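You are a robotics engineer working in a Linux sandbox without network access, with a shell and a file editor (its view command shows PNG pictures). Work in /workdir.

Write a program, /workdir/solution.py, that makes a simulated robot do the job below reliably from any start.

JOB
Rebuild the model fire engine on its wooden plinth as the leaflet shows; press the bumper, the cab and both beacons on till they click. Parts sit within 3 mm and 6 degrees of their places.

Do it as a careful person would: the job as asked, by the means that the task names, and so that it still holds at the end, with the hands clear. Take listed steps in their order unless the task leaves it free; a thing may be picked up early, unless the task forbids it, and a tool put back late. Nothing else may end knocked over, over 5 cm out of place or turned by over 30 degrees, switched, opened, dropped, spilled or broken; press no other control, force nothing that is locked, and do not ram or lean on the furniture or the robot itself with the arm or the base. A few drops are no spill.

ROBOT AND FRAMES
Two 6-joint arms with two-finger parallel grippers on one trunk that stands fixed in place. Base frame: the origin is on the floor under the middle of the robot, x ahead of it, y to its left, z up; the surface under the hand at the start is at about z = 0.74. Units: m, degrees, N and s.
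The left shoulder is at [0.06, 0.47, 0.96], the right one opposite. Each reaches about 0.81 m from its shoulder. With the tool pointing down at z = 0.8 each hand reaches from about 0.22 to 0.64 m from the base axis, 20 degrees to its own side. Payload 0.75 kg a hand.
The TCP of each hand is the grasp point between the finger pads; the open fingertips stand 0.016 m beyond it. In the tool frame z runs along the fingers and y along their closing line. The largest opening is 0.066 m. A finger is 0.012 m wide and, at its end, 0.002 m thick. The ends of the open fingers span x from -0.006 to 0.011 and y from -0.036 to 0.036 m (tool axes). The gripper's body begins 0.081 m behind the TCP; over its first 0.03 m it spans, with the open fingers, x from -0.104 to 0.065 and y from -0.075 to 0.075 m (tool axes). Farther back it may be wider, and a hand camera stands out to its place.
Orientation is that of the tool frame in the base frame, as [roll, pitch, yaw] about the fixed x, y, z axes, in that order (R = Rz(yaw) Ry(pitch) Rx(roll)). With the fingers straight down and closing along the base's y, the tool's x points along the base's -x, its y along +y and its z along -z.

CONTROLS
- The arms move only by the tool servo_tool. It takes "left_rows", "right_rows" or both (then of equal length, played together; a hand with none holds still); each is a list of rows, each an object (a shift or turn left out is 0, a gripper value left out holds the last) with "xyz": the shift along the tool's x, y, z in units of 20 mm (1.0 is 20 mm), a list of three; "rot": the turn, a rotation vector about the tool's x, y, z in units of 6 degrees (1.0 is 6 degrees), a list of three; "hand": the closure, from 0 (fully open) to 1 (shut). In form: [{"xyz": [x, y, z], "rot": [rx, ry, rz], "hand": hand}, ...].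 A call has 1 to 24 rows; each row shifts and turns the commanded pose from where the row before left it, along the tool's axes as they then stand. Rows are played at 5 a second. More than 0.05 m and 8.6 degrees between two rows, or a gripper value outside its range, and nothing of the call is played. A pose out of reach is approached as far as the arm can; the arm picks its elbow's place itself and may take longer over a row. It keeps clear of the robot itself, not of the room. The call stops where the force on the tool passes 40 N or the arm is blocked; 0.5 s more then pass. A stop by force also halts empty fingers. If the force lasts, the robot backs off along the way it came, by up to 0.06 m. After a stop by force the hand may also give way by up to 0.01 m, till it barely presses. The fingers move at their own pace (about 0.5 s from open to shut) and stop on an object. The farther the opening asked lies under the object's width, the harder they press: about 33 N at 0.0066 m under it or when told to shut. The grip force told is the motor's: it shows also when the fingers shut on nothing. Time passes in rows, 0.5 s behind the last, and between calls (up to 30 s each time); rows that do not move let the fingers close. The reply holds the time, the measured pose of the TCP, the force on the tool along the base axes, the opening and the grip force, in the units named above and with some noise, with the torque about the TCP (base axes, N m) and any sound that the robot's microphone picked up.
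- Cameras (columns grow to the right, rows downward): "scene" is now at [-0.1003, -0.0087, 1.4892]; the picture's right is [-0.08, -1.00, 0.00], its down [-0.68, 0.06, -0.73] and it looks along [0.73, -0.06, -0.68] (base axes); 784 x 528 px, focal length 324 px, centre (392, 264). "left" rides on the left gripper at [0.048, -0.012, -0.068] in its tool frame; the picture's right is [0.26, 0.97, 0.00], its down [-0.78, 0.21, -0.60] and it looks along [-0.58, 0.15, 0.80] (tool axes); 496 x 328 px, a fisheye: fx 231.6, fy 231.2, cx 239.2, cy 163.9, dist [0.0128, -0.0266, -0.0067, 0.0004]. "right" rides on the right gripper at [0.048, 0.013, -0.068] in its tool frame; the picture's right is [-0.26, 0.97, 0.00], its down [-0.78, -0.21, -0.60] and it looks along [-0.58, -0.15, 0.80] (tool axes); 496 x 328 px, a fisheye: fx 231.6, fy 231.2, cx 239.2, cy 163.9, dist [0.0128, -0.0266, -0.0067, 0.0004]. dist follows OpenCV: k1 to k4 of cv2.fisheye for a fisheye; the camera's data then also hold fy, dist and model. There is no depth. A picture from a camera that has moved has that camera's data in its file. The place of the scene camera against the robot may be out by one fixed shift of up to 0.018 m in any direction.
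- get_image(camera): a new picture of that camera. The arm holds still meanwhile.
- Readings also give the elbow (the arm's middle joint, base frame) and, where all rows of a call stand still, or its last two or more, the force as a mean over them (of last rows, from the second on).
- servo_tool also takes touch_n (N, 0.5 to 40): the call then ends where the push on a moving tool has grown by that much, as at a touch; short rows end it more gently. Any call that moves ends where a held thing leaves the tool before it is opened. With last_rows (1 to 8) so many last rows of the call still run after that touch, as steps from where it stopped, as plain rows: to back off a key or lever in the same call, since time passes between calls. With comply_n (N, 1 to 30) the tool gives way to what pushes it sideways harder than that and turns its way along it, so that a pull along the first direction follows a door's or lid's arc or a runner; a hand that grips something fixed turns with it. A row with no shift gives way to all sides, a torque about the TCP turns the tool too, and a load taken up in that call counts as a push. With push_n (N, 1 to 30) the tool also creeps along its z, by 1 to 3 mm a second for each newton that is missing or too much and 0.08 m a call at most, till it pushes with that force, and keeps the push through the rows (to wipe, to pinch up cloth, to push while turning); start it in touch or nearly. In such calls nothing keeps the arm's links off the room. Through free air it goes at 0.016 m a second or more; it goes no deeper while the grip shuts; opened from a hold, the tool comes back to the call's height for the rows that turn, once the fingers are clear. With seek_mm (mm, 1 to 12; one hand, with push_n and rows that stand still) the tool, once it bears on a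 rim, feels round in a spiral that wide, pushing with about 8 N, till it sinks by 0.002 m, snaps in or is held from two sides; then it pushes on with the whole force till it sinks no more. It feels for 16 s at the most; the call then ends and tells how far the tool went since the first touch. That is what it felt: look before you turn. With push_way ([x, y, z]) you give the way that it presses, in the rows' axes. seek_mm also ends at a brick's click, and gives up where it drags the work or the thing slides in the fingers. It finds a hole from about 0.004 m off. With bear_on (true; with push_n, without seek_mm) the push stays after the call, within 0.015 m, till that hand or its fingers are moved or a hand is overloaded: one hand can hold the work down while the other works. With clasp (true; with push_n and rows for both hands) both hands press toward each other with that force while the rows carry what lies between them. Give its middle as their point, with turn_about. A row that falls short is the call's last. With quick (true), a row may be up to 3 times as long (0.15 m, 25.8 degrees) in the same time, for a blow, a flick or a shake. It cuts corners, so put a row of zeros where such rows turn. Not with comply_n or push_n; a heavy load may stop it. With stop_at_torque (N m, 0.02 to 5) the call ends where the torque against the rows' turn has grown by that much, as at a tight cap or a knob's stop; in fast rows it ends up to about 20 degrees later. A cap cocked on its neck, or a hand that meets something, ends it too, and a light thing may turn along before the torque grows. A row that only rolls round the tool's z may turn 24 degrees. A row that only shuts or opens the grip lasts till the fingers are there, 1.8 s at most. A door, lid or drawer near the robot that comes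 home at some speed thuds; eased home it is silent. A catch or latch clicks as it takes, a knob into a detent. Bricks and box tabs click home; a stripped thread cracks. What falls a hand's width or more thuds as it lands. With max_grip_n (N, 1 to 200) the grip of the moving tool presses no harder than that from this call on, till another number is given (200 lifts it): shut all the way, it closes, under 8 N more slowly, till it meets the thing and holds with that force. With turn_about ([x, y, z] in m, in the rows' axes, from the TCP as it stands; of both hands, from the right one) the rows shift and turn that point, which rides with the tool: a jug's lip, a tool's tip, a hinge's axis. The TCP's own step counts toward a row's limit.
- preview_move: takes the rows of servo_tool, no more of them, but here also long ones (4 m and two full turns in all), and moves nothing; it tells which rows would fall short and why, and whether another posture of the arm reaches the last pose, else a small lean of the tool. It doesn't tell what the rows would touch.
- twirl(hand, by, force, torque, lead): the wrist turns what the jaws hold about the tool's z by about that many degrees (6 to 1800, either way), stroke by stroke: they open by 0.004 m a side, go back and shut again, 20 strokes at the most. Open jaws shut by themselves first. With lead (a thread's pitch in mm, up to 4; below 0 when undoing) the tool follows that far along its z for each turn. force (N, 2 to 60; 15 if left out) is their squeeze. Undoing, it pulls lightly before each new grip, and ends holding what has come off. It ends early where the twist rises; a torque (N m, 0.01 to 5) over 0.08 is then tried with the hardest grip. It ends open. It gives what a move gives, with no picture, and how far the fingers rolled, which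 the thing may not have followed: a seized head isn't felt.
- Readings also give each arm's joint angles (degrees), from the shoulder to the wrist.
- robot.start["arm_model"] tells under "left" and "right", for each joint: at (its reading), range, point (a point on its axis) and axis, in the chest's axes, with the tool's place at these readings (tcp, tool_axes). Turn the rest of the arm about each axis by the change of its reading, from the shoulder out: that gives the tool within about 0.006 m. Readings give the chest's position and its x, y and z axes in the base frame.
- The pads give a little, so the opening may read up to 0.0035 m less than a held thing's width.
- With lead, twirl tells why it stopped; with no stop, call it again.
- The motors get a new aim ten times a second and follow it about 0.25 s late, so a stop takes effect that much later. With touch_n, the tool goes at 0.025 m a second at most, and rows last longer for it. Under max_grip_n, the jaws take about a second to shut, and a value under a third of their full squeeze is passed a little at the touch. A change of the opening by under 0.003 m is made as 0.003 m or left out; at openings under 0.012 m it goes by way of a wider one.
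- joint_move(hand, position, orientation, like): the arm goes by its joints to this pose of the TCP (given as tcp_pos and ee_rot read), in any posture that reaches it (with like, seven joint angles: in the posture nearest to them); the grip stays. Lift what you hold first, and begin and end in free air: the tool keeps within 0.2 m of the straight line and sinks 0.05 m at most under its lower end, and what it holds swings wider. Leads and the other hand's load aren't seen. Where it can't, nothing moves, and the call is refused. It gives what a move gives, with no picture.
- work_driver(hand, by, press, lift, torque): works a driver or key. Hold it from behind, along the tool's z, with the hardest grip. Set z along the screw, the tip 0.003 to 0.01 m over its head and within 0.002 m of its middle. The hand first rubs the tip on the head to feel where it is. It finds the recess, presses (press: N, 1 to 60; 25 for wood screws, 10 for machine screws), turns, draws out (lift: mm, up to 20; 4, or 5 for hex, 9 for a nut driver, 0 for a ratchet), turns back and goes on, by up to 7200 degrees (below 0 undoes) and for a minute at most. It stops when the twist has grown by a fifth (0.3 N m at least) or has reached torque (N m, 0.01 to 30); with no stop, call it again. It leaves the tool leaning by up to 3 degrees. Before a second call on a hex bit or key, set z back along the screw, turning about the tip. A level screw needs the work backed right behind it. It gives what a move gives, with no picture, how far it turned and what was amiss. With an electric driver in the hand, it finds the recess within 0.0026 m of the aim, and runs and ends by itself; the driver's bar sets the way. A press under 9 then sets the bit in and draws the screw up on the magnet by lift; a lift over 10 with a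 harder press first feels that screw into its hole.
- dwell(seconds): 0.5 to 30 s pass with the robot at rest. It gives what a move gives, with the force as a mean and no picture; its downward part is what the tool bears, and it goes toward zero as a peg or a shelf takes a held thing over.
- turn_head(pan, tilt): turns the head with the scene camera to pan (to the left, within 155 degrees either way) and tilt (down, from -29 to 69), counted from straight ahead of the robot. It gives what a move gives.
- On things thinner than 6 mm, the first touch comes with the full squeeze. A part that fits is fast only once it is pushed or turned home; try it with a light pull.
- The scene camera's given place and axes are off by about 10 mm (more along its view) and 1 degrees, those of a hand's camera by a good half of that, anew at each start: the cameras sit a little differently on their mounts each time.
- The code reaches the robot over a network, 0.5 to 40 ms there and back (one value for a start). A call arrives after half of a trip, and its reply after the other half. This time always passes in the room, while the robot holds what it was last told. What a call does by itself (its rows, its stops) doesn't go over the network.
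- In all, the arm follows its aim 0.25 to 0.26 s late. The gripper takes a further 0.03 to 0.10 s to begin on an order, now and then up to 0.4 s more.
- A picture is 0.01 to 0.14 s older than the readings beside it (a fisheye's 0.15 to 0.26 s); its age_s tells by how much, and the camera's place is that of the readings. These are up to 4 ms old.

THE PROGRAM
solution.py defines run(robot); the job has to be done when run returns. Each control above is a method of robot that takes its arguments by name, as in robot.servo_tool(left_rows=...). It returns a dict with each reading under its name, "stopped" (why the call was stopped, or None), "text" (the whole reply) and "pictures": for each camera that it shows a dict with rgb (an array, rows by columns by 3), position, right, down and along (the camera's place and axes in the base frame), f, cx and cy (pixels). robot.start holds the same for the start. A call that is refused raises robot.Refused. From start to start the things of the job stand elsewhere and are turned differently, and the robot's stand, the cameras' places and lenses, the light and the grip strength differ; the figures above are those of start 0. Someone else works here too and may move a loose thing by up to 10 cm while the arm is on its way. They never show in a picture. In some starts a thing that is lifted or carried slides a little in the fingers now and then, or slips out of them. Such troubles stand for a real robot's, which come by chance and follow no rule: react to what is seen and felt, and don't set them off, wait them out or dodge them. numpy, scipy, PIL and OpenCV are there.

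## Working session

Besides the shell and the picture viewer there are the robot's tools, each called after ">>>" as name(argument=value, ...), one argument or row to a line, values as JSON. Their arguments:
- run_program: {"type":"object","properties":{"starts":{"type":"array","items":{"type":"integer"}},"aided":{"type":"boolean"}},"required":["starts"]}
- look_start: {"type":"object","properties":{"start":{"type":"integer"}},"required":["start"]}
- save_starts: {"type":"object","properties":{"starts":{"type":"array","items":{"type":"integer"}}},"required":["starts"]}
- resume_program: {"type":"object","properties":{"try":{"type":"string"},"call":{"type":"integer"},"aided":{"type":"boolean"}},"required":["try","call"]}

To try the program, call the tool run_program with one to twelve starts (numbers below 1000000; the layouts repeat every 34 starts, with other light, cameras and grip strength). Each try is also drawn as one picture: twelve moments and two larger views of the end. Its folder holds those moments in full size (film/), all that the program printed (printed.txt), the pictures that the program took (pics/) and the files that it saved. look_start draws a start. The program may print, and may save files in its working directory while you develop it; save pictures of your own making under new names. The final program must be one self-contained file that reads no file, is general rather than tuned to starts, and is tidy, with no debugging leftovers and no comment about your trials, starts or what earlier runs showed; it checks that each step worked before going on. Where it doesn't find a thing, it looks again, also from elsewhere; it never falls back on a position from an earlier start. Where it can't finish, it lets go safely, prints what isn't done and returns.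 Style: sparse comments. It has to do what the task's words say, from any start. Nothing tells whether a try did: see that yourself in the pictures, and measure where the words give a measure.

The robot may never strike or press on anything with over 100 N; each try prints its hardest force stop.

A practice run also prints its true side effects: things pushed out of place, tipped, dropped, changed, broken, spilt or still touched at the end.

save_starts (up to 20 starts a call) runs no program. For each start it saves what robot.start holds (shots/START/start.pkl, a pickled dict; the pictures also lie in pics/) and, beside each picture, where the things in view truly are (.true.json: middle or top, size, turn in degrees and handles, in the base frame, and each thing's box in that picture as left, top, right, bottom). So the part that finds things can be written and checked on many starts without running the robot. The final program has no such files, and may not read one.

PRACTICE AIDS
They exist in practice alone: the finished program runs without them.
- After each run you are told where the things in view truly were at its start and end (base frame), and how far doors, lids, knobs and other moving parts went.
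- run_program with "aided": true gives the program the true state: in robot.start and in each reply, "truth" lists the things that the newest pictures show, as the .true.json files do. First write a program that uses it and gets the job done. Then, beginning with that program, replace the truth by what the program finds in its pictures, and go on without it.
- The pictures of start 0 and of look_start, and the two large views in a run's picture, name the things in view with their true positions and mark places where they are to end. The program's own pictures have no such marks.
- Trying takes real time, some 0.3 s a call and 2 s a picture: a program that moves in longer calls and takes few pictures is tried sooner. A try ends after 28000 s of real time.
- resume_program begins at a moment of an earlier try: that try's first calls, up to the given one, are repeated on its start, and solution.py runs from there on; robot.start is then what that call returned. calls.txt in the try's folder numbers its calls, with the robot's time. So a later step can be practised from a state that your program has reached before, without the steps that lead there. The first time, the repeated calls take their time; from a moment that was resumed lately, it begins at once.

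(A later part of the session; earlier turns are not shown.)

```bash
cd /workdir && for s in 135 146; do grep -nE "snap|PLAN|PRESS|SITS" runs/032_start$s/notes.txt | cut -c1-150 | grep -B3 -A1 snap | head -40; echo; done; cat fin.py
```

```text
17:[126] PLAN bumper left cost 1.7 width 22.6 opening 38.6 [113.73 312.66   8.68] -> [ 72.36 164.34  31.02] True [ 0.12  0.04 -0.99]
42:[179]    SITS bumper 42 0.05 -0.05 1.41 0.31 0.00 0.08 lead 1.18 there 0.93
45:[179]    PRESS bumper [ 0.16 -0.13 -0.98] [-0.75  0.63 -0.21] 0.7
47:[195]    >> servo_tool None ['heard: snap']
48:[195]    press 10 0 [-0.04  0.29 -0.    0.23  0.21  0.03] [-0.06  0.26  0.19] [-3.7, 3.5, 11.2] snap
50:[198] PLAN headlight panel left cost 0.9 width 39.4 opening 55.4 [ 91.54 367.56   9.89] -> [ 72.17 157.76  42.02] True [-0.    0.26 -0.97]
--
255:[549] PLAN cab left cost 3.6 width 57.4 opening 66.0 [-45.88 463.83  26.79] -> [ 71.46 113.12  35.94] True [ 0.24 -0.2  -0.95]
326:[656]    SITS cab 82 0.07 -0.22 1.14 0.66 0.23 0.03 lead 1.24 there 0.65
329:[656]    PRESS cab [ 0.24 -0.2  -0.95] [-0.64 -0.77  0.  ] 1.8
336:[682]    >> servo_tool None ['heard: snap']
337:[682]    press 22 0 [ 0.08 -0.22  0.65 -0.22 -0.54  0.36] [ 0.94 -0.96  0.65] [2.3, -0.9, 16.4] snap
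339:[685] PLAN left beacon left cost 0.8 width 11.4 opening 32.0 [ 31.4  410.3    6.95] -> [ 55.2  122.89  89.62] True [ 0.23  0.12 -0.97]
378:[741]    >> servo_tool None ['heard: snap']
379:[741]    press 18 0 [-0.01  0.15  0.01 -0.03 -0.26  0.11] [ 1.27 -1.22 -0.9 ] [1.5, -1.5, 20.4] snap
381:[753]    SITS beacon 89 0.05 0.01 0.94 -0.00 0.03 0.00 lead 0.38 there 0.49
384:[753]    PRESS beacon [ 0.16 -0.13 -0.98] [-0.64 -0.77  0.  ] 1.3
388:[767]    >> servo_tool None ['heard: snap']
389:[767]    press 18 0 [-0.01  0.01  0.21 -0.   -0.13 -0.01] [ 1.46 -0.91  0.91] [-0.9, 0.3, 15.6] snap
391:[770] PLAN right beacon left cost 2.1 width 11.4 opening 32.0 [  3.09 354.85   6.95] -> [ 87.61 122.56  89.65] True [-0.36  0.14 -0.92]
435:[833]    >> servo_tool None ['heard: snap']
439:[842] PLAN engine cover left cost 9.7 width 32.0 opening 48.0 [-55.44 218.53  12.97] -> [-120.    160.      0.05] False [ 0.  0. -1.]

38:[163] PLAN bumper left cost 1.6 width 22.6 opening 38.6 [161.55 298.72   8.67] -> [ 72.62 164.34  31.01] True [ 0.06 -0.12 -0.99]
74:[224]    SITS bumper 51 -0.02 -0.03 1.32 0.05 -0.26 -0.13 lead 1.14 there 0.91
77:[224]    PRESS bumper [ 0.08 -0.07 -0.99] [ 0.64  0.77 -0.  ] 0.5
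80:[238]    >> servo_tool None ['heard: snap']
81:[238]    press 14 0 [-0.03  0.18 -0.17  0.08  0.2  -0.05] [ 1.05 -0.94  0.73] [-8.7, 7.7, 17.0] snap
83:[241] PLAN headlight panel left cost 6.3 width 8.4 opening 32.0 [180.52 367.07   7.33] -> [-79.77  59.91   0.05] False [-0.02 -0.02 -1.  ]
--
291:[652]    PRESS cab [ 0.24 -0.2  -0.95] [ 0.64  0.77 -0.  ] 1.7
296:[686]    SITS cab 103 0.07 -0.15 1.01 0.55 0.11 0.02 lead 1.18 there 0.66
298:[686]    PRESS cab [ 0.24 -0.2  -0.95] [-0.64 -0.77  0.  ] 1.8
303:[709]    >> servo_tool None ['heard: snap']
304:[709]    press 18 0 [-0.01  0.51 -0.71 -0.04  0.5   0.24] [ 0.96 -1.37  0.93] [-11.4, 13.3, 16.5] snap
306:[712] PLAN left beacon left cost 0.8 width 11.4 opening 32.0 [-67.4  273.63   6.96] -> [ 55.61 123.1   89.62] True [-0.07 -0.25 -0.97]
338:[759]    >> servo_tool None ['heard: snap']
339:[759]    press 18 0 [ 0.03  0.69 -0.85 -0.11  0.46  0.27] [ 1.61 -2.   -1.62] [-17.8, 17.8, 20.4] snap
341:[771]    SITS beacon 110 0.03 0.01 0.87 -0.01 0.02 0.00 lead 0.40 there 0.51
344:[771]    PRESS beacon [ 0.16 -0.13 -0.98] [0.81 0.58 0.05] 1.3
353:[806]    SITS beacon 112 -0.04 -0.04 0.85 0.02 -0.01 0.00 lead 0.41 there 0.48
355:[806]    PRESS beacon [ 0.16 -0.13 -0.98] [-0.64 -0.77  0.  ] 1.3
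359:[822]    >> servo_tool None ['heard: snap']
360:[822]    press 18 0 [ 0.    0.09  0.05 -0.02  0.05 -0.09] [ 0.71 -0.66  1.47] [-2.9, 4.7, 15.5] snap
362:[825] PLAN right beacon right cost 3.7 width 11.4 opening 32.0 [-127.77 -150.23    6.95] -> [ 88.26 122.59  89.62] True [-0.27 -0.27 -0.92]
393:[882]    SITS beacon 119 0.06 -0.03 0.94 0.01 0.04 -0.00 lead 0.28 there 0.43
396:[882]    PRESS beacon [ 0.24 -0.2  -0.95] [ 0.64  0.77 -0.  ] 2.0
399:[901]    >> servo_tool None ['heard: snap']
400:[901]    press 14 0 [-0.03  0.02  0.23  0.07 -0.14  0.06] [ 0.6  -0.23  1.09] [6.2, -5.2, 14.3] snap
402:[904] PLAN engine cover left cost 6.1 width 32.0 opening 48.0 [-118.68  243.68   12.98] -> [-100.    180.      0.05] False [-0.13  0.03 -0.99]

# last truth of every part against its seat: fin.py glob
from dev import *
N={'bumper':'front bumper','headlight panel':'headlight panel','siren':'siren','bell':'brass bell','interior':'cab interior','cab':'fire engine cab','left beacon':'amber beacon','right beacon':'amber beacon','cradle':'boom cradle','engine cover':'engine cover','ladder':'yellow ladder','locker':'tool locker','turret':'boom turret','main boom':'main boom','basket boom':'basket boom','basket':'rescue basket','chassis':'fire engine chassis'}
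for d in sorted(sum((glob.glob('runs/%s*/log.pkl'%a) for a in sys.argv[1:]),[])):
    log=pickle.load(open(d,'rb'))['log']; tr={}; got={}; seats={'chassis':np.zeros(3)}
    for name,kind,car,at in STEPS: seats[name]=seats[car]+at
    for _,_,r in log:
        for t in r.get('truth') or []:
            tr[t['name']]=t
        for t in r.get('truth') or []:
            for name,kind,car,at in STEPS:
                if N[name]==t['name'] and N['chassis'] in tr:
                    c=tr[N['chassis']]; e=(np.array(t['centre'])-c['centre'])*1000@rz(c['yaw']*DEG)-(seats[name]+kind.shape.middle-CHASSIS.shape.middle)
                    if 'beacon' in name and np.abs(e).max()>10 and name in got: continue
                    fold=360/len(kind.spins); got[name]=(e,(t['yaw']-c['yaw']+fold/2)%fold-fold/2 if not kind.round else 0,t.get('tilt',0))
    bad=['%s %s yaw %.0f tilt %s'%(k,e.round(1),y,t) for k,(e,y,t) in got.items() if np.linalg.norm(e)>2.6 or abs(y)>3 or t>2]
    print(d[5:-8],len(got),'snaps',sum('snap' in (r.get('heard') or '') for _,_,r in log),'maxerr %.1f'%max(np.linalg.norm(e) for e,_,_ in got.values()),bad)
```

```bash
cd /workdir && cat src/h_arm.py
```

```text
# Moving an arm

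OPEN = 66.0
LOWEST, HIGHEST = np.array([[-100, -95, 29, -160, 18, -165], [100, 68, 170, 160, 120, 165]]) * DEG
BIG = np.array([False, True, True, False, False, False])
STIFFNESS = 7 / DEG  # of the big joints, in N m


class Trouble(Exception):
    """Something didn't go as planned."""


class Defeat(Exception):
    """The job can't be finished."""


def sag(q):
    return (np.array([0, 1.3 * gravity_load(q)[1], 0.65, 0, 0, 0])) * DEG


def stiction(q):
    return np.array([0.17, 0.2 + 0.65 * abs(gravity_load(q)[1]), 0.3, 0.2, 0.2, 0.2]) * DEG


class Arm:
    """One arm. Its poses are the gripper's true ones in the world frame."""

    def __init__(self, robot, side, world_from_base, scene):
        self.robot, self.side, self.scene = robot, side, scene
        self.outward = 1 if side == "left" else -1
        self.shoulder = np.array([60, 470 * self.outward, 960.0])
        self.home = inverse(self.shoulder, pose((290, 480 * self.outward, 990), ry(np.pi)))[0]
        self.sounds = ""
        self.read(robot.start)
        self.mount = inv(self.reading) @ Picture(robot.start["pictures"][side]).told
        self.cal = Calibration(self.shoulder, self.mount, world_from_base)
        self.trim, self.told = np.zeros(6), None
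        self.load, self.finger_margin, self.parked, self.mats = None, None, False, []

    def read(self, reply):
        turned = Rotation.from_euler("xyz", reply[self.side + "_ee_rot"], degrees=True).as_matrix()
        self.reading = pose(1000 * np.array(reply[self.side + "_tcp_pos"]), turned)
        self.q = inverse(self.shoulder, self.reading)[0]
        self.width = 1000 * reply[self.side + "_gripper_width"]
        self.reply = reply
        self.sounds += reply.get("heard") or ""

    @property
    def tool(self):
        return self.tool_at(self.q)

    def tool_at(self, q):
        return self.cal.camera(q) @ inv(self.mount)

    @property
    def clicked(self):
        return self.sounds.endswith("snap")

    @property
    def hand(self):
        """The gripper as things that are in the other arm's way."""
        return [Thing(BODY, self.tool)] + [Thing(FINGER, T) for T in finger_poses(self.tool, self.width)]

    def levers(self, q, point):
        """How a point of the tool moves with each joint."""
        return np.array([apply(self.tool_at(q + d), point) - apply(self.tool_at(q), point) for d in np.eye(6) * 1e-4]).T * 1e4

    def joints(self, tool):
        return self.cal.joints(tool @ self.mount)

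    def strain(self, tools, upright=1.0):
        """How awkward these tool poses are; infinite where out of reach."""
        q, span = self.cal.true_joints(tools @ self.mount)
        q = q - self.cal.x[:6]
        lean = np.arccos(np.clip(-tools[..., 2, 2], -1, 1))
        cost = (upright * (lean / (30 * DEG)) ** 2 + (np.maximum(span - 540, 0) / 35) ** 2 + 0.3 * (q[..., 5] / np.pi) ** 2
                + (np.maximum(np.maximum(LOWEST - q, q - HIGHEST) / (15 * DEG) + 1, 0) ** 2).sum(-1))
        return np.where(((q > LOWEST) & (q < HIGHEST)).all(-1), cost, np.inf)

    def jump(self, q):
        """Goes by the joints to these readings; this also makes the commanded pose known."""
        self.told = forward(self.shoulder, q - sag(q))
        angles = Rotation.from_matrix(self.told[:3, :3]).as_euler("xyz", degrees=True)
        try:
            self.read(self.robot.joint_move(hand=self.side, position=(self.told[:3, 3] / 1000).tolist(), orientation=angles.tolist()))
        except self.robot.Refused:
            self.told = forward(self.shoulder, self.q - sag(self.q))

    def play(self, commands, **options):
        """Commands these joint angles in turn. False if the robot stopped short."""
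        rows = []
        for q in commands:
            goal = forward(self.shoulder, np.clip(q, LOWEST - 7 * DEG, HIGHEST + 4 * DEG))
            whole = offset(goal, self.told)
            count = int(max(np.linalg.norm(whole[:3]) / 48, np.linalg.norm(whole[3:]) / (8.3 * DEG))) + 1
            for _ in range(count):
                step = whole.reshape(2, 3) @ self.told[:3, :3] / count
                rows.append({"xyz": (step[0] / 20).tolist(), "rot": (step[1] / (6 * DEG)).tolist()})
                self.told = nudge(self.told, whole / count)
        return all(self.send(rows[i:i + 24], **options) for i in range(0, len(rows), 24))

    def send(self, rows, **options):
        self.read(self.robot.servo_tool(**{self.side + "_rows": rows}, **options))
        if self.reply["stopped"]:
            self.told = self.reading
            if self.load:
                self.read(self.robot.servo_tool(**{self.side + "_rows": [{"hand": 1}]}) | {"stopped": self.reply["stopped"]})
        if self.load and self.width < 1.2:
            raise Trouble("the %s slipped out" % self.load.thing.kind.name)
        return not self.reply["stopped"]

    def grip(self, opening, **options):
        return self.send([{"hand": 1 - opening / OPEN}, {}], **options)

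    def glide(self, corners, pace=35.0, rest=1):
        """Runs through these poses on straight legs, easing into each."""
        commands, start, q0 = [], self.tool, self.q
        for corner in corners:
            q1 = self.joints(corner)
            count = int(1.3 * max(np.linalg.norm((corner - start)[:3, 3]) / pace, np.abs(q1 - q0).max() / (8 * DEG))) + 1
            for u in np.arange(1, count + 1) / count:
                q = self.joints(self.between(start, corner, 0.5 * u + 0.25 * (1 - np.cos(np.pi * u))))
                commands.append(q - sag(q) + self.trim + np.clip((q1 - q0) / DEG, -1, 1) * stiction(q))
            start, q0 = corner, q1
        going = self.play(commands + commands[-1:] * rest)
        lag = self.q - sag(self.q) - inverse(self.shoulder, self.told)[0]
        if going and (np.abs(lag) > stiction(self.q) + 1.2 * DEG).any() and self.room(self.tool) > 8:
            self.trim[:] = 0
            self.jump(self.q)
        return going

    def between(self, a, b, u):
        q = self.joints(a) * (1 - u) + self.joints(b) * u
        return pose(a[:3, 3] * (1 - u) + b[:3, 3] * u, self.tool_at(q)[:3, :3])

    def room(self, tool):
        skip = [self.load.thing] if self.load else []
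        gap = self.scene.hand_gap(tool, self.width, skip, 20)
        return min(gap, self.scene.gap(self.load.thing.shape, tool @ self.load.place, skip, 20)) if self.load else gap

    def clear(self, a, b, margin):
        count = int(max(np.linalg.norm((b - a)[:3, 3]) / 15, np.abs(self.joints(b) - self.joints(a)).max() / (7 * DEG))) + 2
        return all(self.room(self.between(a, b, u)) > margin for u in np.linspace(0, 1, count))

    def route(self, start, goal):
        """Up, across at the lowest height that is free, and down."""
        least = 90 if np.linalg.norm((goal - start)[:2, 3]) > 60 and not self.load else 0
        for margin, height in itertools.product((16, 7), max(start[2, 3], goal[2, 3], least) + np.arange(0, 180, 20)):
            a, b = raised(start, height - start[2, 3]), raised(goal, height - goal[2, 3])
            if self.clear(a, b, margin) and all(self.clear(low, high, min(self.room(low) - 2, 4)) for low, high in ((start, a), (goal, b))):
                return [a, b, goal]
        return None

    def travel(self, goal):
        start = self.tool
        corners = self.route(start, goal)
        if corners is None:
            hub = pose((-60, 250 * self.outward, 200), ry(np.pi))
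            legs = self.route(start, hub), self.route(hub, goal)
            if None in legs:
                raise Trouble("no free way for the %s hand" % self.side)
            corners = legs[0] + legs[1]
        corners = [c for c, last in zip(corners, [start] + corners) if np.abs(c - last).max() > 1e-3] or [goal]
        self.parked = False
        if not self.glide(corners):
            raise Trouble("the %s arm was stopped on its way" % self.side)

    def step(self, goal, point=PAD, learn=True):
        """One small move toward the goal against the joints' friction. The big joints make up for the wrist."""
        q = self.joints(goal)
        moves = np.abs(q - self.q) > np.array([0, 0, 0, 0.3, 0.3, 0.25]) * DEG
        q = np.where(moves, q, self.q)
        J = self.levers(q, point)[:, :3]
        q[:3] += np.linalg.solve(J, apply(goal, point) - apply(self.tool_at(q), point))
        moves[:3] = np.abs(q - self.q)[:3] * np.linalg.norm(J, axis=0) > 0.25
        going = self.play([q - sag(q) + self.trim + moves * np.sign(q - self.q) * stiction(q)])
        if learn:
            self.trim = np.clip(self.trim + moves * np.clip(0.6 * (q - self.q), -0.3 * DEG, 0.3 * DEG), -DEG, DEG)
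        return going

    def relax(self):
        return self.play([self.q - sag(self.q) + self.trim])

    def miss(self, goal, point=PAD):
        return apply(self.tool, point) - apply(goal, point)

    def settle(self, goal, point=PAD, within=0.6, tries=10):
        for _ in range(tries):
            miss = self.miss(goal, point)
            if np.hypot(*miss[:2]) < within and abs(miss[2]) < 1.5 * within and np.linalg.norm(offset(self.tool, goal)[3:]) < 0.7 * DEG:
                return True
            self.step(goal, point)
        return False

    def lower(self, goal, point, within):
        """Leans down a little till the point is at the goal's height."""
        for dz in (0, -1, -2, -3):
            if self.miss(goal, point)[2] > within:
                self.step(raised(goal, dz), point, learn=False)

    def thread(self, goal, point, mouth, floor):
        """Lowers a point gently through a narrow place that lies so high over its goal, to 'floor' or till it is held up.

        Till it is through it keeps to its arc round the shoulder, so that it doesn't matter when that joint slips.
        """
        arc = self.levers(self.q, point)[:, 1]
        arc, dz, waits = arc / arc[2] - UP, mouth + 2, 0
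        for _ in range(60):
            miss = self.miss(goal, point)
            height, askew = miss[2], np.linalg.norm(offset(self.tool, goal)[3:]) / DEG
            aside = np.hypot(*(miss - arc * (height - mouth))[:2])
            if dz == mouth + 2 and waits < 10 and (aside > 0.4 or askew > 0.7 or not mouth + 0.5 < height < mouth + 3.2):
                waits += 1
            elif height < floor or dz < -2 or dz < min(height - 5.2, mouth - 3):
                break
            elif height > mouth - 0.5 and aside > 0.6 and waits < 15:
                waits, dz = waits + 1, max(dz, mouth + 0.5)
            else:
                dz -= 1.5
            self.step(pose(UP * dz + arc * (dz - mouth) * (height > mouth - 1.5)) @ goal, point, learn=dz > 1 and height < dz + 4.5)
            note("   down %.1f" % dz, self.miss(goal, point), offset(self.tool, goal)[3:] / DEG, self.reply[self.side + "_force"])
        return self.miss(goal, point)[2]

    def press(self, point, spot):
        """Bears straight down on the spot, harder and harder and with a little rocking, till it clicks or the point slips off."""
        start, hold = self.q, np.zeros(6)
        rocking = np.array([(0, 0, 0, a, b, 0) for a, b in ((1, 0), (0, 1), (-1, 0), (0, -1), (0, 0))]) * 0.6 * DEG
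        for force, sway in ((6, 0), (10, 0), (14, 0), (18, 0), (18, 1), (22, 0), (26, 0), (26, 1), (30, 0)):
            miss = apply(self.tool, point) - spot
            if self.clicked or miss[2] < -3 or np.hypot(*miss[:2]) > 3.2:
                break
            torques = -np.r_[1.2 * miss[:2], force] @ self.levers(self.q, point) / 1000
            lead = torques / STIFFNESS + np.sign(torques) * stiction(self.q)
            if not self.play(np.where(BIG, self.q + lead, start + hold) - sag(self.q) + (rocking if sway else np.zeros((2, 6)))):
                break
            hold += np.clip(start - self.q, -DEG, DEG)
            note("   press", force, sway, (self.q - start) / DEG, apply(self.tool, point) - spot, self.reply[self.side + "_force"], self.sounds)
        self.relax()

    def vantage(self, target, distance, wish):
        """The cost and pose of the best free view of the target. wish(headings, tilts) rates the ways to look."""
        ways = np.array(list(itertools.product(np.arange(0, 360, 10) * DEG, np.arange(0, 56, 7) * DEG, (1, 1.2, 1.45))))
        tools = np.array([pose(target, rz(heading) @ ry(np.pi - tilt)) @ pose((0, 0, -distance * farther), ry(36 * DEG))
                          for heading, tilt, farther in ways]) @ pose(-self.mount[:3, 3])
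        costs = wish(ways[:, 0], ways[:, 1]) + 6 * (ways[:, 2] - 1) + self.strain(tools, 0.1)

        def check(i):
            free = self.room(tools[i]) > 14 and not self.scene.blocks(apply(tools[i], self.mount[:3, 3]), target)
            return 0 if free else np.inf, tools[i]

        return (cheapest(costs, check, 400) or (None, np.inf, None))[1:]

    def look(self):
        self.read(self.robot.dwell(seconds=0.5))
        pic = Picture(self.robot.get_image(camera=self.side)["pictures"][self.side])
        sight = sight_grid(pic, self.cal.camera(self.q), self.cal.doubt(self.q))
        if sight:
            self.cal.learn(self.q, *sight)
        pic.T, pic.sure, pic.sightings, pic.opening = self.cal.camera(self.q), bool(sight), self.cal.sightings, self.width
        if self.finger_margin:
            self.mask_fingers(pic)
        return pic

    def appraise(self, *pictures):
        """Works out what in these pictures isn't the bare table, by the mat's colour in this camera."""
        for pic in pictures:
            mat = grown(pic.green, -3) & pic.free
            if mat.sum() > 3000:
                self.mats.append(np.median(tints(pic)[mat], 0))
        for pic in pictures:
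            pic.mat = np.median(self.mats, 0)
            pic.evidence = paint_evidence(pic)
        return pictures[-1]

    def mask_fingers(self, pic):
        for T in finger_poses(pic.T @ inv(self.mount), pic.opening):
            pic.free = (pic.free & ~grown(pic.covered(FINGER.solids[:1], T), self.finger_margin)
                        & ~grown(pic.covered(FINGER.solids[1:], T), 2 * self.finger_margin))

    def fit_fingers(self, pictures):
        """Finds how the camera sits against the fingers."""
        guess = inv(nudge(self.cal.mount, self.cal.x[12:18]))
        views = []
        for pic in pictures:
            tips = pic.seen_from(np.eye(4))
            for place in finger_poses(np.eye(4), pic.opening):
                cut = [(BLACK, block(BLACK, 25, (-10, 25), (-22, 30))[1])]
                views.append((tips.seen_from(np.eye(4), pic.frame & tips.covered(cut, guess @ place)), place, []))
        tool, _, share = fit_shape(FINGERTIP, guess, views, spread(2.5, 2.5), (14, 10, 7, 5, 3, 2, 2))
        self.mount, self.finger_margin = inv(tool), 3
        return share
```

```bash
cd /workdir && sed -n 372,390p runs/032_start135/notes.txt | cut -c1-170; sed -n 334,360p runs/032_start146/notes.txt | cut -c1-170; grep -h "heard" runs/03[12]*/notes.txt | sed 's/.*heard/heard/' | sort | uniq -c; cat src/x_log.py | head -60
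```

```text
[735]    down -0.3 [ 0.61 -0.38  0.7 ] [-0.23  0.06 -0.04] [-0.7, 0.2, 9.1]
[736]    down -1.8 [ 0.73 -0.51  0.6 ] [-0.3  -0.02 -0.04] [-7.2, 6.7, 10.9]
[737]    down -3.3 [ 0.95 -0.69  0.5 ] [-0.23 -0.08 -0.02] [-8.4, 7.7, 11.9]
[738]    press 6 0 [ 0.03  0.08 -0.19 -0.12  0.21  0.09] [ 0.91 -0.78  0.6 ] [-11.2, 9.9, 7.2] 
[739]    press 10 0 [ 0.04  0.12 -0.25 -0.12  0.23  0.1 ] [ 1.11 -0.78  0.49] [-7.2, 6.2, 12.1] 
[740]    press 14 0 [-0.09  0.17 -0.13  0.23 -0.04 -0.11] [ 1.18 -1.16 -0.4 ] [-12.4, 10.5, 13.4] 
[741]    >> servo_tool None ['heard: snap']
[741]    press 18 0 [-0.01  0.15  0.01 -0.03 -0.26  0.11] [ 1.27 -1.22 -0.9 ] [1.5, -1.5, 20.4] snap
[742]    >> servo_tool None ['heard: pop']
[753]    SITS beacon 89 0.05 0.01 0.94 -0.00 0.03 0.00 lead 0.38 there 0.49
[753]    RESULT beacon 89 True TRUTH [-0.4 -0.4  1.6] yaw 114 tilt 0/0
[753] CKPT press beacon
[753]    PRESS beacon [ 0.16 -0.13 -0.98] [-0.64 -0.77  0.  ] 1.3
[764]    press 6 0 [-0.04  0.09 -0.19  0.03  0.2  -0.15] [ 1.76 -1.5   2.22] [1.6, -0.9, 8.3] 
[765]    press 10 0 [-0.03  0.05  0.06  0.04 -0.32 -0.14] [ 2.42 -1.86  1.54] [-10.3, 8.2, 7.7] 
[766]    press 14 0 [-0.01  0.07  0.05 -0.02 -0.23  0.09] [ 2.19 -1.64  1.33] [-3.8, 3.3, 12.6] 
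[767]    >> servo_tool None ['heard: snap']
[767]    press 18 0 [-0.01  0.01  0.21 -0.   -0.13 -0.01] [ 1.46 -0.91  0.91] [-0.9, 0.3, 15.6] snap
[770] CKPT right beacon
[755]    down -3.3 [ 0.78 -1.09  0.91] [-0.44 -0.09  0.18] [7.0, -7.1, 9.8]
[756]    press 6 0 [ 0.    0.07 -0.15 -0.01  0.18  0.01] [ 0.76 -1.06  0.91] [-9.7, 11.0, 8.8] 
[757]    press 10 0 [-0.05  0.3  -0.56  0.19  0.56 -0.45] [ 0.94 -1.2   0.6 ] [-9.7, 10.6, 12.2] 
[758]    press 14 0 [-0.04  0.49 -0.52  0.11  0.16  0.29] [ 1.5  -1.91 -1.2 ] [-9.2, 9.7, 16.7] 
[759]    >> servo_tool None ['heard: snap']
[759]    press 18 0 [ 0.03  0.69 -0.85 -0.11  0.46  0.27] [ 1.61 -2.   -1.62] [-17.8, 17.8, 20.4] snap
[760]    >> servo_tool None ['heard: pop']
[771]    SITS beacon 110 0.03 0.01 0.87 -0.01 0.02 0.00 lead 0.40 there 0.51
[771]    RESULT beacon 110 True TRUTH [ 0.2 -0.8  1.6] yaw 20 tilt 0/0
[771] CKPT press beacon
[771]    PRESS beacon [ 0.16 -0.13 -0.98] [0.81 0.58 0.05] 1.3
[782]    settle True 7 [ 0.65 -0.37 10.83] -> [-0.11  0.02  0.81] [-0.33 -0.06 -0.04] trim [-0.04 -0.66  0.82 -0.22 -0.69  0.33]
[790]    settle True 8 [-0.11  0.02  4.81] -> [ 0.12  0.48 -0.37] [-0.07 -0.23 -0.25] trim [-0.11 -0.25  0.26 -0.28 -0.42  0.33]
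[794]    press 6 0 [-0.03  0.15 -0.09  0.05 -0.06 -0.25] [ 0.82 -2.17  1.92] [-7.5, 7.7, 8.4] 
[795]    press 10 0 [-0.03  0.4  -0.52  0.04  0.33 -0.14] [ 0.99 -2.32  1.6 ] [-6.2, 6.5, 11.6] 
[796]    press 14 0 [ 0.    0.29 -0.34 -0.    0.05  0.  ] [ 1.32 -2.48  1.91] [-4.0, 4.7, 17.7] 
[797]    press 18 0 [ 0.02  0.28 -0.29 -0.01 -0.09  0.02] [ 1.63 -2.6   1.82] [2.6, -3.3, 22.1] 
[798]    press 18 1 [ 0.05  0.37 -0.49 -0.03  0.12  0.16] [ 1.82 -2.48  1.91] [-8.1, 9.8, 17.1] 
[799]    press 22 0 [ 0.05  0.52 -0.8  -0.03  0.38  0.16] [ 2.01 -2.65  2.  ] [-2.9, 2.8, 24.3] 
[806]    SITS beacon 112 -0.04 -0.04 0.85 0.02 -0.01 0.00 lead 0.41 there 0.48
[806]    RESULT beacon 112 True TRUTH [ 0.2 -0.8  1.6] yaw 24 tilt 0/0
[806]    PRESS beacon [ 0.16 -0.13 -0.98] [-0.64 -0.77  0.  ] 1.3
[819]    press 6 0 [-0.01  0.05 -0.1   0.    0.05 -0.01] [ 1.24 -1.3   2.78] [-0.4, -1.6, 9.3] 
[820]    press 10 0 [ 0.    0.13 -0.15 -0.    0.02  0.  ] [ 1.44 -1.4   2.28] [-8.3, 9.3, 9.4] 
[821]    press 14 0 [-0.01  0.01  0.21  0.07 -0.51 -0.04] [ 1.8  -1.66  1.9 ] [-7.1, 7.8, 12.9] 
[822]    >> servo_tool None ['heard: snap']
[822]    press 18 0 [ 0.    0.09  0.05 -0.02  0.05 -0.09] [ 0.71 -0.66  1.47] [-2.9, 4.7, 15.5] snap
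      3 heard: pop']
     51 heard: snap']


import pickle, time, traceback
np.set_printoptions(suppress=True, linewidth=220, precision=2)
LOG=[]; NOTES=[]
def fmt(x): return ' '.join('%.2f'%v for v in np.r_[x[:3],x[3:]/DEG])
def note(*a): NOTES.append('[%d] '%len(LOG)+' '.join(str(x) for x in a).replace('np.float64','').replace('array',''))
class Spy:
    def __init__(s,robot):
        s.robot=robot; s.start=robot.start; s.Refused=robot.Refused; s.truth={}; s.n=0; s.see(robot.start); s.cpu=0
    def see(s,r):
        for t in r.get('truth') or []:
            k=t['name']
            if 'beacon' in k:
                ks=[n for n in s.truth if 'beacon' in n]
                d=[np.linalg.norm(np.array(s.truth[n]['centre'])-t['centre']) for n in ks]
                k=ks[int(np.argmin(d))] if ks and (min(d)<.005 or len(ks)==2) else 'amber beacon %d'%len(ks)
            s.truth[k]=t
    def __getattr__(s,name):
        def call(**kw):
            r=getattr(s.robot,name)(**kw); s.see(r); d=dict(r)
            if r.get('pictures'):
                d['pictures']={}
                for c,p in r['pictures'].items(): s.n+=1; d['pictures'][c]={k:v for k,v in p.items() if k!='rgb'}; d['pictures'][c]['n']=s.n
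            LOG.append((name,kw,d))
            odd=[l for l in r.get('text','').split('\n') if l and not l.startswith(('time','left','right','chest','head','stops so','stopped in'))]
            if name!='get_image' and (odd or r.get('stopped')): note('   >>',name,str(r.get('stopped'))[:110],odd)
            return r
        return call
NAMES={'bumper':'front bumper','headlight panel':'headlight panel','siren':'siren','bell':'brass bell','interior':'cab interior','cab':'fire engine cab','left beacon':'amber beacon 0','right beacon':'amber beacon 1','cradle':'boom cradle','engine cover':'engine cover','ladder':'yellow ladder','locker':'tool locker','turret':'boom turret','main boom':'main boom','basket boom':'basket boom','basket':'rescue basket','chassis':'fire engine chassis'}
SHOTS=[]
_look=Arm.look
def look(self):
    g=self.cal.camera(self.q); p=_look(self); p.n=self.robot.n
    if not p.sure or np.abs(offset(p.T,g)[:3]).max()>1.5: note('   look',self.side,p.n,p.sure,fmt(offset(p.T,g)))
    SHOTS.append(dict(n=p.n,side=self.side,T=p.T,mount=self.mount,opening=p.opening,call=len(LOG),things=[(t.kind.name,t.T) for t in self.scene.things if t.kind],load=(self.load.thing.kind.name,self.load.place) if self.load else None))
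    return p
Arm.look=look
_settle=Arm.settle
def settle(self,goal,point=PAD,**k):
    n=len(LOG); m=self.miss(goal,point); r=_settle(self,goal,point,**k)
    if not r or len(LOG)-n>5: note('   settle',r,len(LOG)-n,m,'->',self.miss(goal,point),offset(self.tool,goal)[3:]/DEG,'trim',self.trim/DEG)
    return r
Arm.settle=settle
def dump(extra=None):
    pickle.dump(dict(log=LOG,shots=SHOTS,extra=extra),open('log.pkl','wb')); open('notes.txt','w').write('\n'.join(NOTES)+'\n')
B=[]
def truth_pose(t):
    return B[0].W@pose([*np.array(t['centre'][:2])*1000,t['foot_top_z'][0]*1000],rz(t['yaw']*DEG))
def versus(thing):
    """the truth of this thing against the estimate: centre shift, yaw, true tilt"""
    b=B[0]
    if getattr(b,'W',None) is None: return ''
    name=NAMES[next(n for n,k,*_ in STEPS+[('chassis',CHASSIS)] if k is thing.kind)].rstrip(' 01')
    ts=[t for k,t in b.robot.truth.items() if k.startswith(name)]
    if not ts: return 'no truth'
    d,t=min(((apply(b.W,np.array(t['centre'])*1000)-thing.centre,t) for t in ts),key=lambda p:np.linalg.norm(p[0]))
    return 'TRUTH %s yaw %.0f tilt %s/%.0f'%(d.round(1),rotvec(truth_pose(t)[:3,:3]@thing.T[:3,:3].T)[2]/DEG,t.get('tilt',0),np.arccos(min(1,thing.T[2,2]))/DEG)
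_find=Bench.find
def find(self,kinds,*a,**k):
```

```bash
cd /workdir && cat src/b_qkit.py | sed -n 1,250p
```

```text
def pin(x, y, z, r=2.5, h=7.3):
    return lathe(CREAM, (x, y, z), ((r, 0), (r, h - 2.3), (r - 1.2, h)), sides=12)


def peg(x, y, z, half, h):
    return block(CREAM, (x - half, x + half), (y - half, y + half), (z - 1, z + h))


def hole(x, y, r=2.7):
    return lathe(BLACK, (x, y, 0), ((r, -0.05), (r, 0.5)), sides=8)


def sides(*solids):
    """These solids and their mirror images in y."""
    return [(paint, points * [1, s, 1], *top) for paint, points, *top in solids for s in (1, -1)]


def ends(*solids):
    """These solids and their mirror images in x."""
    return [(paint, points * [s, 1, 1], *top) for paint, points, *top in solids for s in (1, -1)]


def chassis_solids():
    plinth = np.vstack([block(WOOD, 196, 55.3, (0, 16.3))[1], block(WOOD, 193.8, 53.1, (16.3, 18.4))[1]])
    mudguard = np.array([(-106 + 20.4 * np.cos(a), y, 36 + 20.4 * np.sin(a))
                         for a in np.linspace(0.1, np.pi - 0.1, 12) for y in (30.3, 39)])
    pins = [(-163.5, 14, 31), (-118.2, 12, 36), (-82, 16, 36), (-57, 9, 48.2), (-26, 9, 64), (8, 28, 64), (72, 28, 64)]
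    return [(WOOD, plinth), block(RED, (-40.3, 171), 38.8, (35.5, 64), GREY), block(GREY, (-72, -39), 28, (32, 48.2)),
            block(BLACK, (-150, -71), 28, (32, 36)), block(BLACK, (-172.5, -152.5), 24, (27, 31)),
            block(GREY, (170, 182.4), 36.5, (34, 36)), peg(130.2, 0, 64, 4.65, 7.8),
            *sides((RED, mudguard), lathe(BLACK, (128, 0, 36), ((17.5, 28), (17.5, 39.4)), 1, 24),
                   lathe(BLACK, (-106, 0, 36), ((17.5, 30.4), (17.5, 39.1)), 1, 24), *(pin(*p) for p in pins))]


def bumper_solids():
    return [prism(MIRROR, ((-11.1, 0.01), (-8.3, 38.1), (11.5, 38.1)), (0, 10.9)),
            block(CREAM, (-5.6, 0.9), 21, (10, 11.1)), peg(0.7, -30.2, 10.9, 1.8, 5.7), *sides(hole(0.9, 14)),
            *(pin(x, y, 10.9, 2.1, 6.4) for x, y in ((6.3, 9.1), (6.3, -9.1), (0.8, 30.2)))]


def panel_solids():
    return [block(RED, 4.1, 19.7, (0, 19.7), CHROME), block(CHROME, (-4.4, -3), 5, (3.9, 16.4)),
            *sides(block(CHROME, (-4.6, -3), (6.9, 19.5), (8.2, 15.6)), hole(0, 9.1, 2.3))]


def siren_solids():
    return [block(MIRROR, (-5.2, 6.4), 5.8, (0, 7)), lathe(RED, (0, 0, 13.3), ((4, -7.5), (5, -6)), 0),
            lathe(CHROME, (0, 0, 13.3), ((5.7, -6.1), (5.7, -0.6), (3.3, 6.3), (0.6, 8)), 0), hole(0.6, 0, 2.3)]


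def bell_solids():
    return [lathe(BRASS, (0, 0, 0), rings) for rings in (((6.4, 0), (6.4, 1.9), (5.4, 4.3)),
            ((5.4, 3.3), (5.4, 9.8), (4, 13.4)), ((1.5, 12.4), (1.5, 16.7)))]


def interior_solids():
    wheel = apply(pose((-10.7, -11.1, 26.2), ry(0.8)), lathe(CREAM, (0, 0, 0), ((6.2, -0.6), (6.2, 0.6)))[1])
    return [block(BLACK, (-21.5, -16.2), 20.6, (0, 24.4)), block(BLACK, (-21.4, -4), 20.5, (0, 3.9)),
            block(SEAT, (-5.1, 18.2), 21.8, (0, 12.5)), block(SEAT, (15.2, 21.1), 21.6, (11.5, 33.6)), (CREAM, wheel)]


def cab_solids():
    def ring(front, z):
        half = [(front + 8 - 8 * np.cos(a), 20.7 + 8 * np.sin(a)) for a in np.linspace(0, np.pi / 2, 4)]
        return [(x, s * y, z) for x, y in half + [(36.6, 28.7)] for s in (1, -1)]

    screen = np.array([(x + d, y, z) for x, z in ((-37.1, 28), (-34.4, 50)) for d in (-0.1, 1) for y in (-21, 21)])
    return [(RED, np.array(ring(-37.5, 0) + ring(-37.5, 24.7) + ring(-34, 53.7))), (GLASS, screen),
            block(GLASS, (-27.5, -4.7), 28.8, (28, 50)), block(GLASS, (1.1, 24.5), 28.8, (28, 50)),
            block(GLASS, (35, 36.7), 17.5, (32.4, 46.9)), *sides(pin(-9.8, 16.1, 53.7, 2.3, 6.7))]


def beacon_solids():
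    return [lathe(AMBER, (0, 0, 0), ((5.6, 3.5), (5.6, 10.3), (4.5, 12.6), (2.7, 13.9))),
            lathe(CHROME, (0, 0, 0), ((5.9, 0), (5.9, 3.5)))]


def cradle_solids():
    return [block(RED, 5.9, 15.8, (0, 25.6)), *sides(block(RED, 5.9, (8.7, 15.8), (0, 37.9)), hole(0, 9))]


def cover_solids():
    return [block(GREY, 12.9, 16, (0, 25.9)), *sides(hole(0, 9)),
            *(block(BLACK, 8.9, 16.1, (z - 0.8, z + 0.8)) for z in (8.5, 14.2, 19.9))]


def ladder_solids():
    return [*sides(block(YELLOW, 51.8, (5.4, 7.5), (8.8, 14))), *ends(block(RED, (26.5, 37.5), 6.5, (0, 7.3))),
            *(block(YELLOW, (8.1 * k - 0.8, 8.1 * k + 0.8), 5.9, (10.3, 11.9)) for k in range(-6, 7))]


def locker_solids():
    return [block(GREY, 45.1, 7.9, (0, 13.8)), *ends(block(BLACK, (19.6, 24.8), 8, (7.5, 10.8)), hole(32, 0))]


def turret_solids():
    return [lathe(GREY, (0, 0, 0), ((24, 0), (24, 7.3)), sides=32), block(RED, 10.6, 10.6, (6, 25.6)),
            pin(0, 0, 25.6, 3.1, 7.6)]


def main_boom_solids():
    return [block(WHITE, 97.2, 7.9, (0, 13.7)), lathe(RED, (85.3, 0, 6.5), ((5.6, -8.3), (5.6, 8.3)), 1),
            block(BLACK, (-59.3, 67.2), 8, (1.3, 12.6)), pin(-85.6, 0, 13.7), pin(45.2, 0, 13.7), hole(85.1, 0, 3.3)]


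def basket_boom_solids():
    return [block(WHITE, (-114, 84.7), 6.9, (0, 11.8)), block(WHITE, (84, 114.8), 10.9, (0, 2.8)),
            peg(100.9, 0, 2.8, 3.2, 6.8), lathe(BLACK, (-106.2, 0, 5.8), ((5.2, -7.3), (5.2, 7.3)), 1),
            block(BLACK, (-88, 74.8), 7, (1.5, 10.7)), hole(-102.3, 0), hole(28.5, 0)]


def basket_solids():
    walls = [block(RED, 11.8, 17.9, (0, 9))]
    for paint, z in ((RED, (0, 24.5)), (WHITE, (24.5, 26))):
        walls += ends(block(paint, (10.1, 11.9), 18, z)) + sides(block(paint, 11.9, (16.2, 18), z))
    return walls


ROUND = 24
PAD = np.array([3.9, 0, 13.5])
FAN = np.array([pose(R=ry(a) @ rz(b)) @ pose(-PAD) for a in np.arange(0, 360, 7.5) * DEG for b in (0, np.pi)])


def fan(at, axis, slant=np.eye(3)):
    """The tool poses, from all round, whose jaws close on this point along this axis."""
    y, x = np.eye(3)["xy".index(axis)], np.eye(3)["yx".index(axis)]
    return pose(at, slant @ np.stack([x, y, np.cross(x, y)], 1)) @ FAN


class Kind:
    """A sort of part. Each grip is (closing axis, width, points where the fingertips may meet).

    'mouths' are the heights over its seat at which it has to find its way over other parts and onto its pins,
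    and 'play' is how far it may be off there. 'press' is where to press it till it clicks, 'tail' where to hold it down
    so that it can't tip, and 'weak' lists grips that are only good for fetching it.
    """

    def __init__(self, name, solids, grips, symmetry=1, mouths=(7.3,), play=1.3, press=None, tail=None,
                 mistakes=(), weak=()):
        self.name, self.shape, self.mouths, self.play = name, Shape(solids), mouths, play
        self.press, self.tail, self.mistakes = press, tail, mistakes
        self.spins = np.array([pose(R=rz(2 * np.pi * k / symmetry)) for k in range(symmetry)])
        paints = np.concatenate(self.shape.paints)
        self.round, self.paints = symmetry == ROUND, np.unique(np.where(paints == MIRROR, CHROME, paints))
        faces = [np.eye(3), rx(np.pi), ry(np.pi / 2), rx(np.pi / 2), rx(-np.pi / 2), ry(-np.pi / 2)]
        self.rests = [R for R in faces[:{1: 6, 2: 4}.get(symmetry, 3)]
                      if np.abs(R[2]) @ self.shape.size < 3.5 * (np.abs(R[:2]) @ self.shape.size).min()]
        self.grips, self.weak = [(axis, width, at) for axis, width, points in grips for at in points], weak
        grasps = [(T, width, rank) for rank, (axis, width, at) in enumerate(self.grips) for T in fan(at, axis)]
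        self.grasps, self.widths, self.ranks = (np.array(column) for column in zip(*grasps))

    def slanted(self, up):
        """Grasps for where no square one serves, with their widths and how much worse they are. 'up' is in the part's axes."""
        grips, frame = [(*grip, 0) for grip in self.grips] + [(*grip, 2) for grip in self.weak], np.eye(3)
        if up[2] < 0.7:
            k = np.abs(up).argmax()
            frame = np.roll(np.eye(3), 2 - k, 1) * [1, np.sign(up[k]), np.sign(up[k])]
            size, middle = np.abs(self.shape.size @ frame), self.shape.middle @ frame
            grips = [("xy"[j], size[j] / 1.5, middle + share * size * np.eye(3)[1 - j] + UP * max(size[2] / 2 - 6, 0), 6 * abs(share))
                     for j in (0, 1) for share in (0, -0.15, 0.15, -0.3, 0.3) if size[j] < 62]
        spun = self.round and up[2] > 0.7
        yaws, grasps = np.arange(0, 180, 15) if spun else np.arange(-36, 37, 12), []
        for (axis, width, at, cost), roll, yaw, drop in itertools.product(grips, range(-24, 25, 8), yaws, (-1.5, 0, 1.5, 3)):
            j, askew = "xy".index(axis), 0 if spun else yaw
            slant = frame @ rz(yaw * DEG) @ (ry, rx)[j](roll * DEG)
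            line, point, reach = slant[:, j], frame @ (np.array(at) - UP * drop), 0.9 * width + 4
            depths, _, normals = zip(*(self.shape.cast(point - way * reach, way[None]) for way in (line, -line)))
            (a, b), facing = np.ravel(depths), np.abs(np.vstack(normals) @ np.c_[line, frame @ rz((yaw - askew) * DEG)[:, j]])
            if (facing > [0.75, 0.85]).all() and 2 * reach - a - b > 0.8 * width:
                cost += (roll / 12) ** 2 + (askew / 18) ** 2 + 0.1 * abs(drop) + 6 * (width < 5)
                grasps += [(T, 2 * reach - a - b + 0.2 * abs(askew), cost) for T in fan(point + line * (a - b) / 2, axis, slant)]
        return (np.array(column) for column in zip(*grasps))

    def differ(self, A, B):
        """Whether two poses are more than a small error apart."""
        return min(np.linalg.norm(offset(A @ spin, B)[3:]) for spin in self.spins) > 25 * DEG


CHASSIS = Kind("chassis", chassis_solids(), [("y", 110, [(0, 0, 10)])])
CHASSIS.rests = CHASSIS.rests[:1]
BEACON = Kind("beacon", beacon_solids(), [("y", 11.4, [(0, 0, 6.5), (0, 0, 8.5)])], ROUND, [6.7], press=(0, 0, 13.9))
INTERIOR = Kind("interior", interior_solids(), [("x", 42.6, [(0, 0, 20)]), ("y", 43.2, [(18, 0, 25)])])

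# What goes where, in the leaflet's order: name, kind, the thing that carries it, its seat on that.
STEPS = [
    ("bumper", Kind("bumper", bumper_solids(), [("x", 22.6, [(0.2, 0, 9), (0.2, 0, 10.5)])], press=(-1.5, 0, 11),
                    weak=[("y", 22.4, (6.3, 0, 13))] + [(axis, width, (0.8, y, z)) for y in (-30.2, 30.2)
                                                        for axis, width, z in (("x", 21, 8.5), ("x", 3.6, 13), ("y", 3.6, 13))]),
     "chassis", (-164.4, 0, 31)),
    ("headlight panel", Kind("panel", panel_solids(), [("y", 39.4, [(0, 0, 13)]), ("x", 8.4, [(0, 0, 13)])],
                             mouths=[6.4], mistakes=[pose(R=rz(np.pi))]),
     "bumper", (6.3, 0, 10.9)),
    ("siren", Kind("siren", siren_solids(), [("y", 11.6, [(-1, 0, 12), (-2.5, 0, 14)]), ("x", 15, [(0.6, 0, 11)])],
                   mouths=[5.7], play=0.7, mistakes=[pose(R=rz(k * np.pi / 4)) for k in range(1, 8)]), "bumper", (0.1, -30.2, 10.9)),
    ("bell", Kind("bell", bell_solids(), [("y", 11.6, [(0, 0, 9)])], ROUND, [6.4]),
     "bumper", (0.8, 30.2, 10.9)),
    ("interior", INTERIOR, "chassis", (-121.7, 0, 36)),
    ("cab", Kind("cab", cab_solids(), [("y", 57.4, [(5, 0, 40), (5, 0, 46)])], press=(0, 0, 53.7), mouths=[34, 7.3]),
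     "chassis", (-113, 0, 36)),
    ("left beacon", BEACON, "cab", (-9.8, -16.1, 53.7)),
    ("right beacon", BEACON, "cab", (-9.8, 16.1, 53.7)),
    ("engine cover", Kind("cover", cover_solids(), [("y", 32, [(0, 0, 17), (0, 0, 22)]), ("x", 25.8, [(0, 0, 17)])], 2),
     "chassis", (-57, 0, 48.2)),
    ("cradle", Kind("cradle", cradle_solids(), [("y", 31.6, [(0, 0, 24), (0, 0, 31)]), ("x", 11.8, [(0, 0, 18)])], 2),
     "chassis", (-26, 0, 64)),
    ("ladder", Kind("ladder", ladder_solids(), [("y", 15, [(0, 0, 9), (15, 0, 9), (-15, 0, 9)])], 2,
                    mistakes=[pose((8.1, 0, 0)), pose((-8.1, 0, 0))], weak=[("y", 15, (x, 0, 10.5)) for x in (-40, -25, 25, 40)]),
     "chassis", (40, 28, 64)),
    ("locker", Kind("locker", locker_solids(), [("y", 15.8, [(0, 0, 7.5), (12, 0, 9), (-12, 0, 9)])], 2,
                    weak=[("y", 15.8, (x, 0, 9)) for x in (-36, 36)]),
     "chassis", (40, -28, 64)),
    ("turret", Kind("turret", turret_solids(), [("y", 21.2, [(0, 0, 16), (0, 0, 20)])], 4, [7.8], play=0.7,
                    mistakes=[pose(R=rz(k * np.pi / 6)) for k in (1, 2)]),
     "chassis", (130.2, 0, 64)),
    ("main boom", Kind("main boom", main_boom_solids(), [("y", 15.8, [(0, 0, 7), (20, 0, 8), (-20, 0, 8)])], mouths=[12.3, 7.6],
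                       weak=[("y", 15.8, (x, 0, 8)) for x in (-60, 60)]),
     "chassis", (45.1, 0, 89.6)),
    ("basket boom", Kind("basket boom", basket_boom_solids(), [("y", 13.8, [(-20, 0, 6.5), (0, 0, 7.5), (-40, 0, 7.5)])],
                         tail=(-80, 0, 11.8), weak=[("y", 13.8, (x, 0, 7.5)) for x in (-75, 50)]),
     "main boom", (16.7, 0, 14.6)),
    ("basket", Kind("basket", basket_solids(), [("y", 36, [(0, 0, 15), (0, 0, 20)]), ("x", 23.8, [(0, 0, 17)])], 2, [6.8], play=0.7),
     "basket boom", (100.9, 0, 2.8)),
]
PARTS = [kind for _, kind, *_ in STEPS]

# The leaflet's stand, the wall beside the table, and the robot's own foot (in the base frame).
SHEET = np.array([137, 211, 269.0])
EASEL = Shape([(WHITE, np.array([(x, s * SHEET[1], z) for x, z in ((0, 0), SHEET[::2], (176, 0)) for s in (1, -1)]))], 4)
WALL = Shape([block(WHITE, (-500, 700), (-650, -555), (-8, 600))], 8)
FOOT = Shape([block(BLACK, (-200, 182), 620, (700, 836))], 8)

# The gripper in its tool frame; a finger's y counts outward from its pad.
FINGER = Shape([
    (BLACK, np.array([(x, y, 16) for x in (-1.1, 8.9) for y in (0, 1.7)]
                     + [(x, y, -36) for x in (-19.6, 18.9) for y in (5, 25)])),
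    (BLACK, np.array([(x, y, z) for x, z in ((18.9, -36), (31, -45), (36, -54), (36, -75), (-33, -75), (-19.6, -36))
                      for y in (5 - 0.09 * (z + 36), 27)]))])
FINGERTIP = Shape(FINGER.solids[:1])
BODY = Shape([block(BLACK, 34, 75, (-113, -81)), block(BLACK, (-104, -30), 24, (-175, -81)),
              block(BLACK, (30, 66), 26, (-100, -60)), block(BLACK, 40, 40, (-240, -110))], 4)


def finger_poses(tool, opening):
    return [tool @ pose((0, s * opening / 2, 0), np.diag([1, s, 1])) for s in (1, -1)]
```

```bash
cd /workdir && cat /tmp/a1.py /tmp/a2.py; cat ck.py; ls runs/023_start118 runs/023_start118/film | head -30
```

```text
from ck import *
print(builder('023_118'))
ks=builder('023_118'); k=max(ks)
b=builder('023_118',k)
th=[t for t in b.loose if t.kind.name=='siren'][0]
print(th.T.round(2), th.lead)
for t in b.scene.things: print(t.kind.name if hasattr(t,'kind') and t.kind else None, t.T[:3,3].round(0))
grasps,widths,costs=th.kind.slanted(th.T[2,:3])
print(len(grasps))
for arm in b.arms:
    hs=hold_strains(arm,th.T@grasps)
    ok=np.isfinite(hs); print(arm.side, ok.sum())
    if ok.any():
        idx=np.argsort(hs+costs)[:ok.sum()]
        res=[]
        for i in idx[::max(len(idx)//400,1)]:
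            tool=th.T@grasps[i]
            res.append((hs[i],costs[i],np.degrees(np.arccos(-tool[2,2])),b.scene.gap(BODY,tool,[th],20),b.scene.hand_gap(tool,widths[i]+5,[th],10),widths[i]))
        res=np.array(res); o=np.argsort(-res[:,4]); print(res[o[:8]].round(1)); o=np.argsort(res[:,2]); print(res[o[:8]].round(1))
from ck import *
ks=builder('023_118'); k=max(ks)
b=builder('023_118',k)
th=[t for t in b.loose if t.kind.name=='siren'][0]
print(b.robot.start['arm_model']['right'].keys() if hasattr(b,'robot') else '')
for j in b.robot.start['arm_model']['right'].get('joints',[]): print(j)
p=th.centre+[0,0,3]
for arm in b.arms:
    res=[]
    for toward in range(-100,101,10):
        for lean in range(10,71,5):
            Rs=[rz(toward*DEG)@ry(np.pi-lean*DEG)@rz(s*DEG) for s in range(0,360,15)]
            tools=np.array([pose(p,R)@pose(-PAD) for R in Rs])
            st=arm.strain(tools,0)
            for s,tool,c in zip(range(0,360,15),tools,st):
                if c<np.inf:
                    g=[b.scene.gap(Shape([sol],4) if 0 else BODY,tool,[th],20)]
                    res.append((toward,lean,s,c,g[0],min(b.scene.gap(FINGER,F,[th],10) for F in finger_poses(tool,22)),np.degrees(np.arcsin(tool[2,1])),np.degrees(np.arctan2(tool[1,1],tool[0,1])),np.degrees(arm.joints(tool)[1])))
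    res=np.array(res); print(arm.side,len(res))
    if len(res):
        o=np.argsort(-np.minimum(res[:,4]-4,res[:,5])); print(res[o[:25]].round(1))
from dev import *
_note=note
exec(open('/workdir/src/x_log.py').read().split('LOG=[]')[0])
src=open('/workdir/src/x_log.py').read(); ALLKINDS=KINDS
exec(src[src.index('def restore'):src.index('_transfer=Builder.transfer')])
class Rb:
    Refused=Exception
def builder(d,call=None):
    start,cs=pickle.load(open('/workdir/runs/%s/ckpt.pkl'%d.replace('_','_start'),'rb'))
    if call is None: return {k:c['tag'] for k,c in cs.items()}
    r=Rb(); r.start=start; b=Builder(r); restore(b,cs[call]); return b
runs/023_start118:
calls.txt
ckpt.pkl
film
film.png
log.pkl
notes.txt
pics
printed.txt
solution.py

runs/023_start118/film:
00_0s.png
01_25s.png
02_45s.png
03_74s.png
04_100s.png
05_150s.png
06_208s.png
07_249s.png
08_317s.png
09_393s.png
10_460s.png
11_543s.png
```

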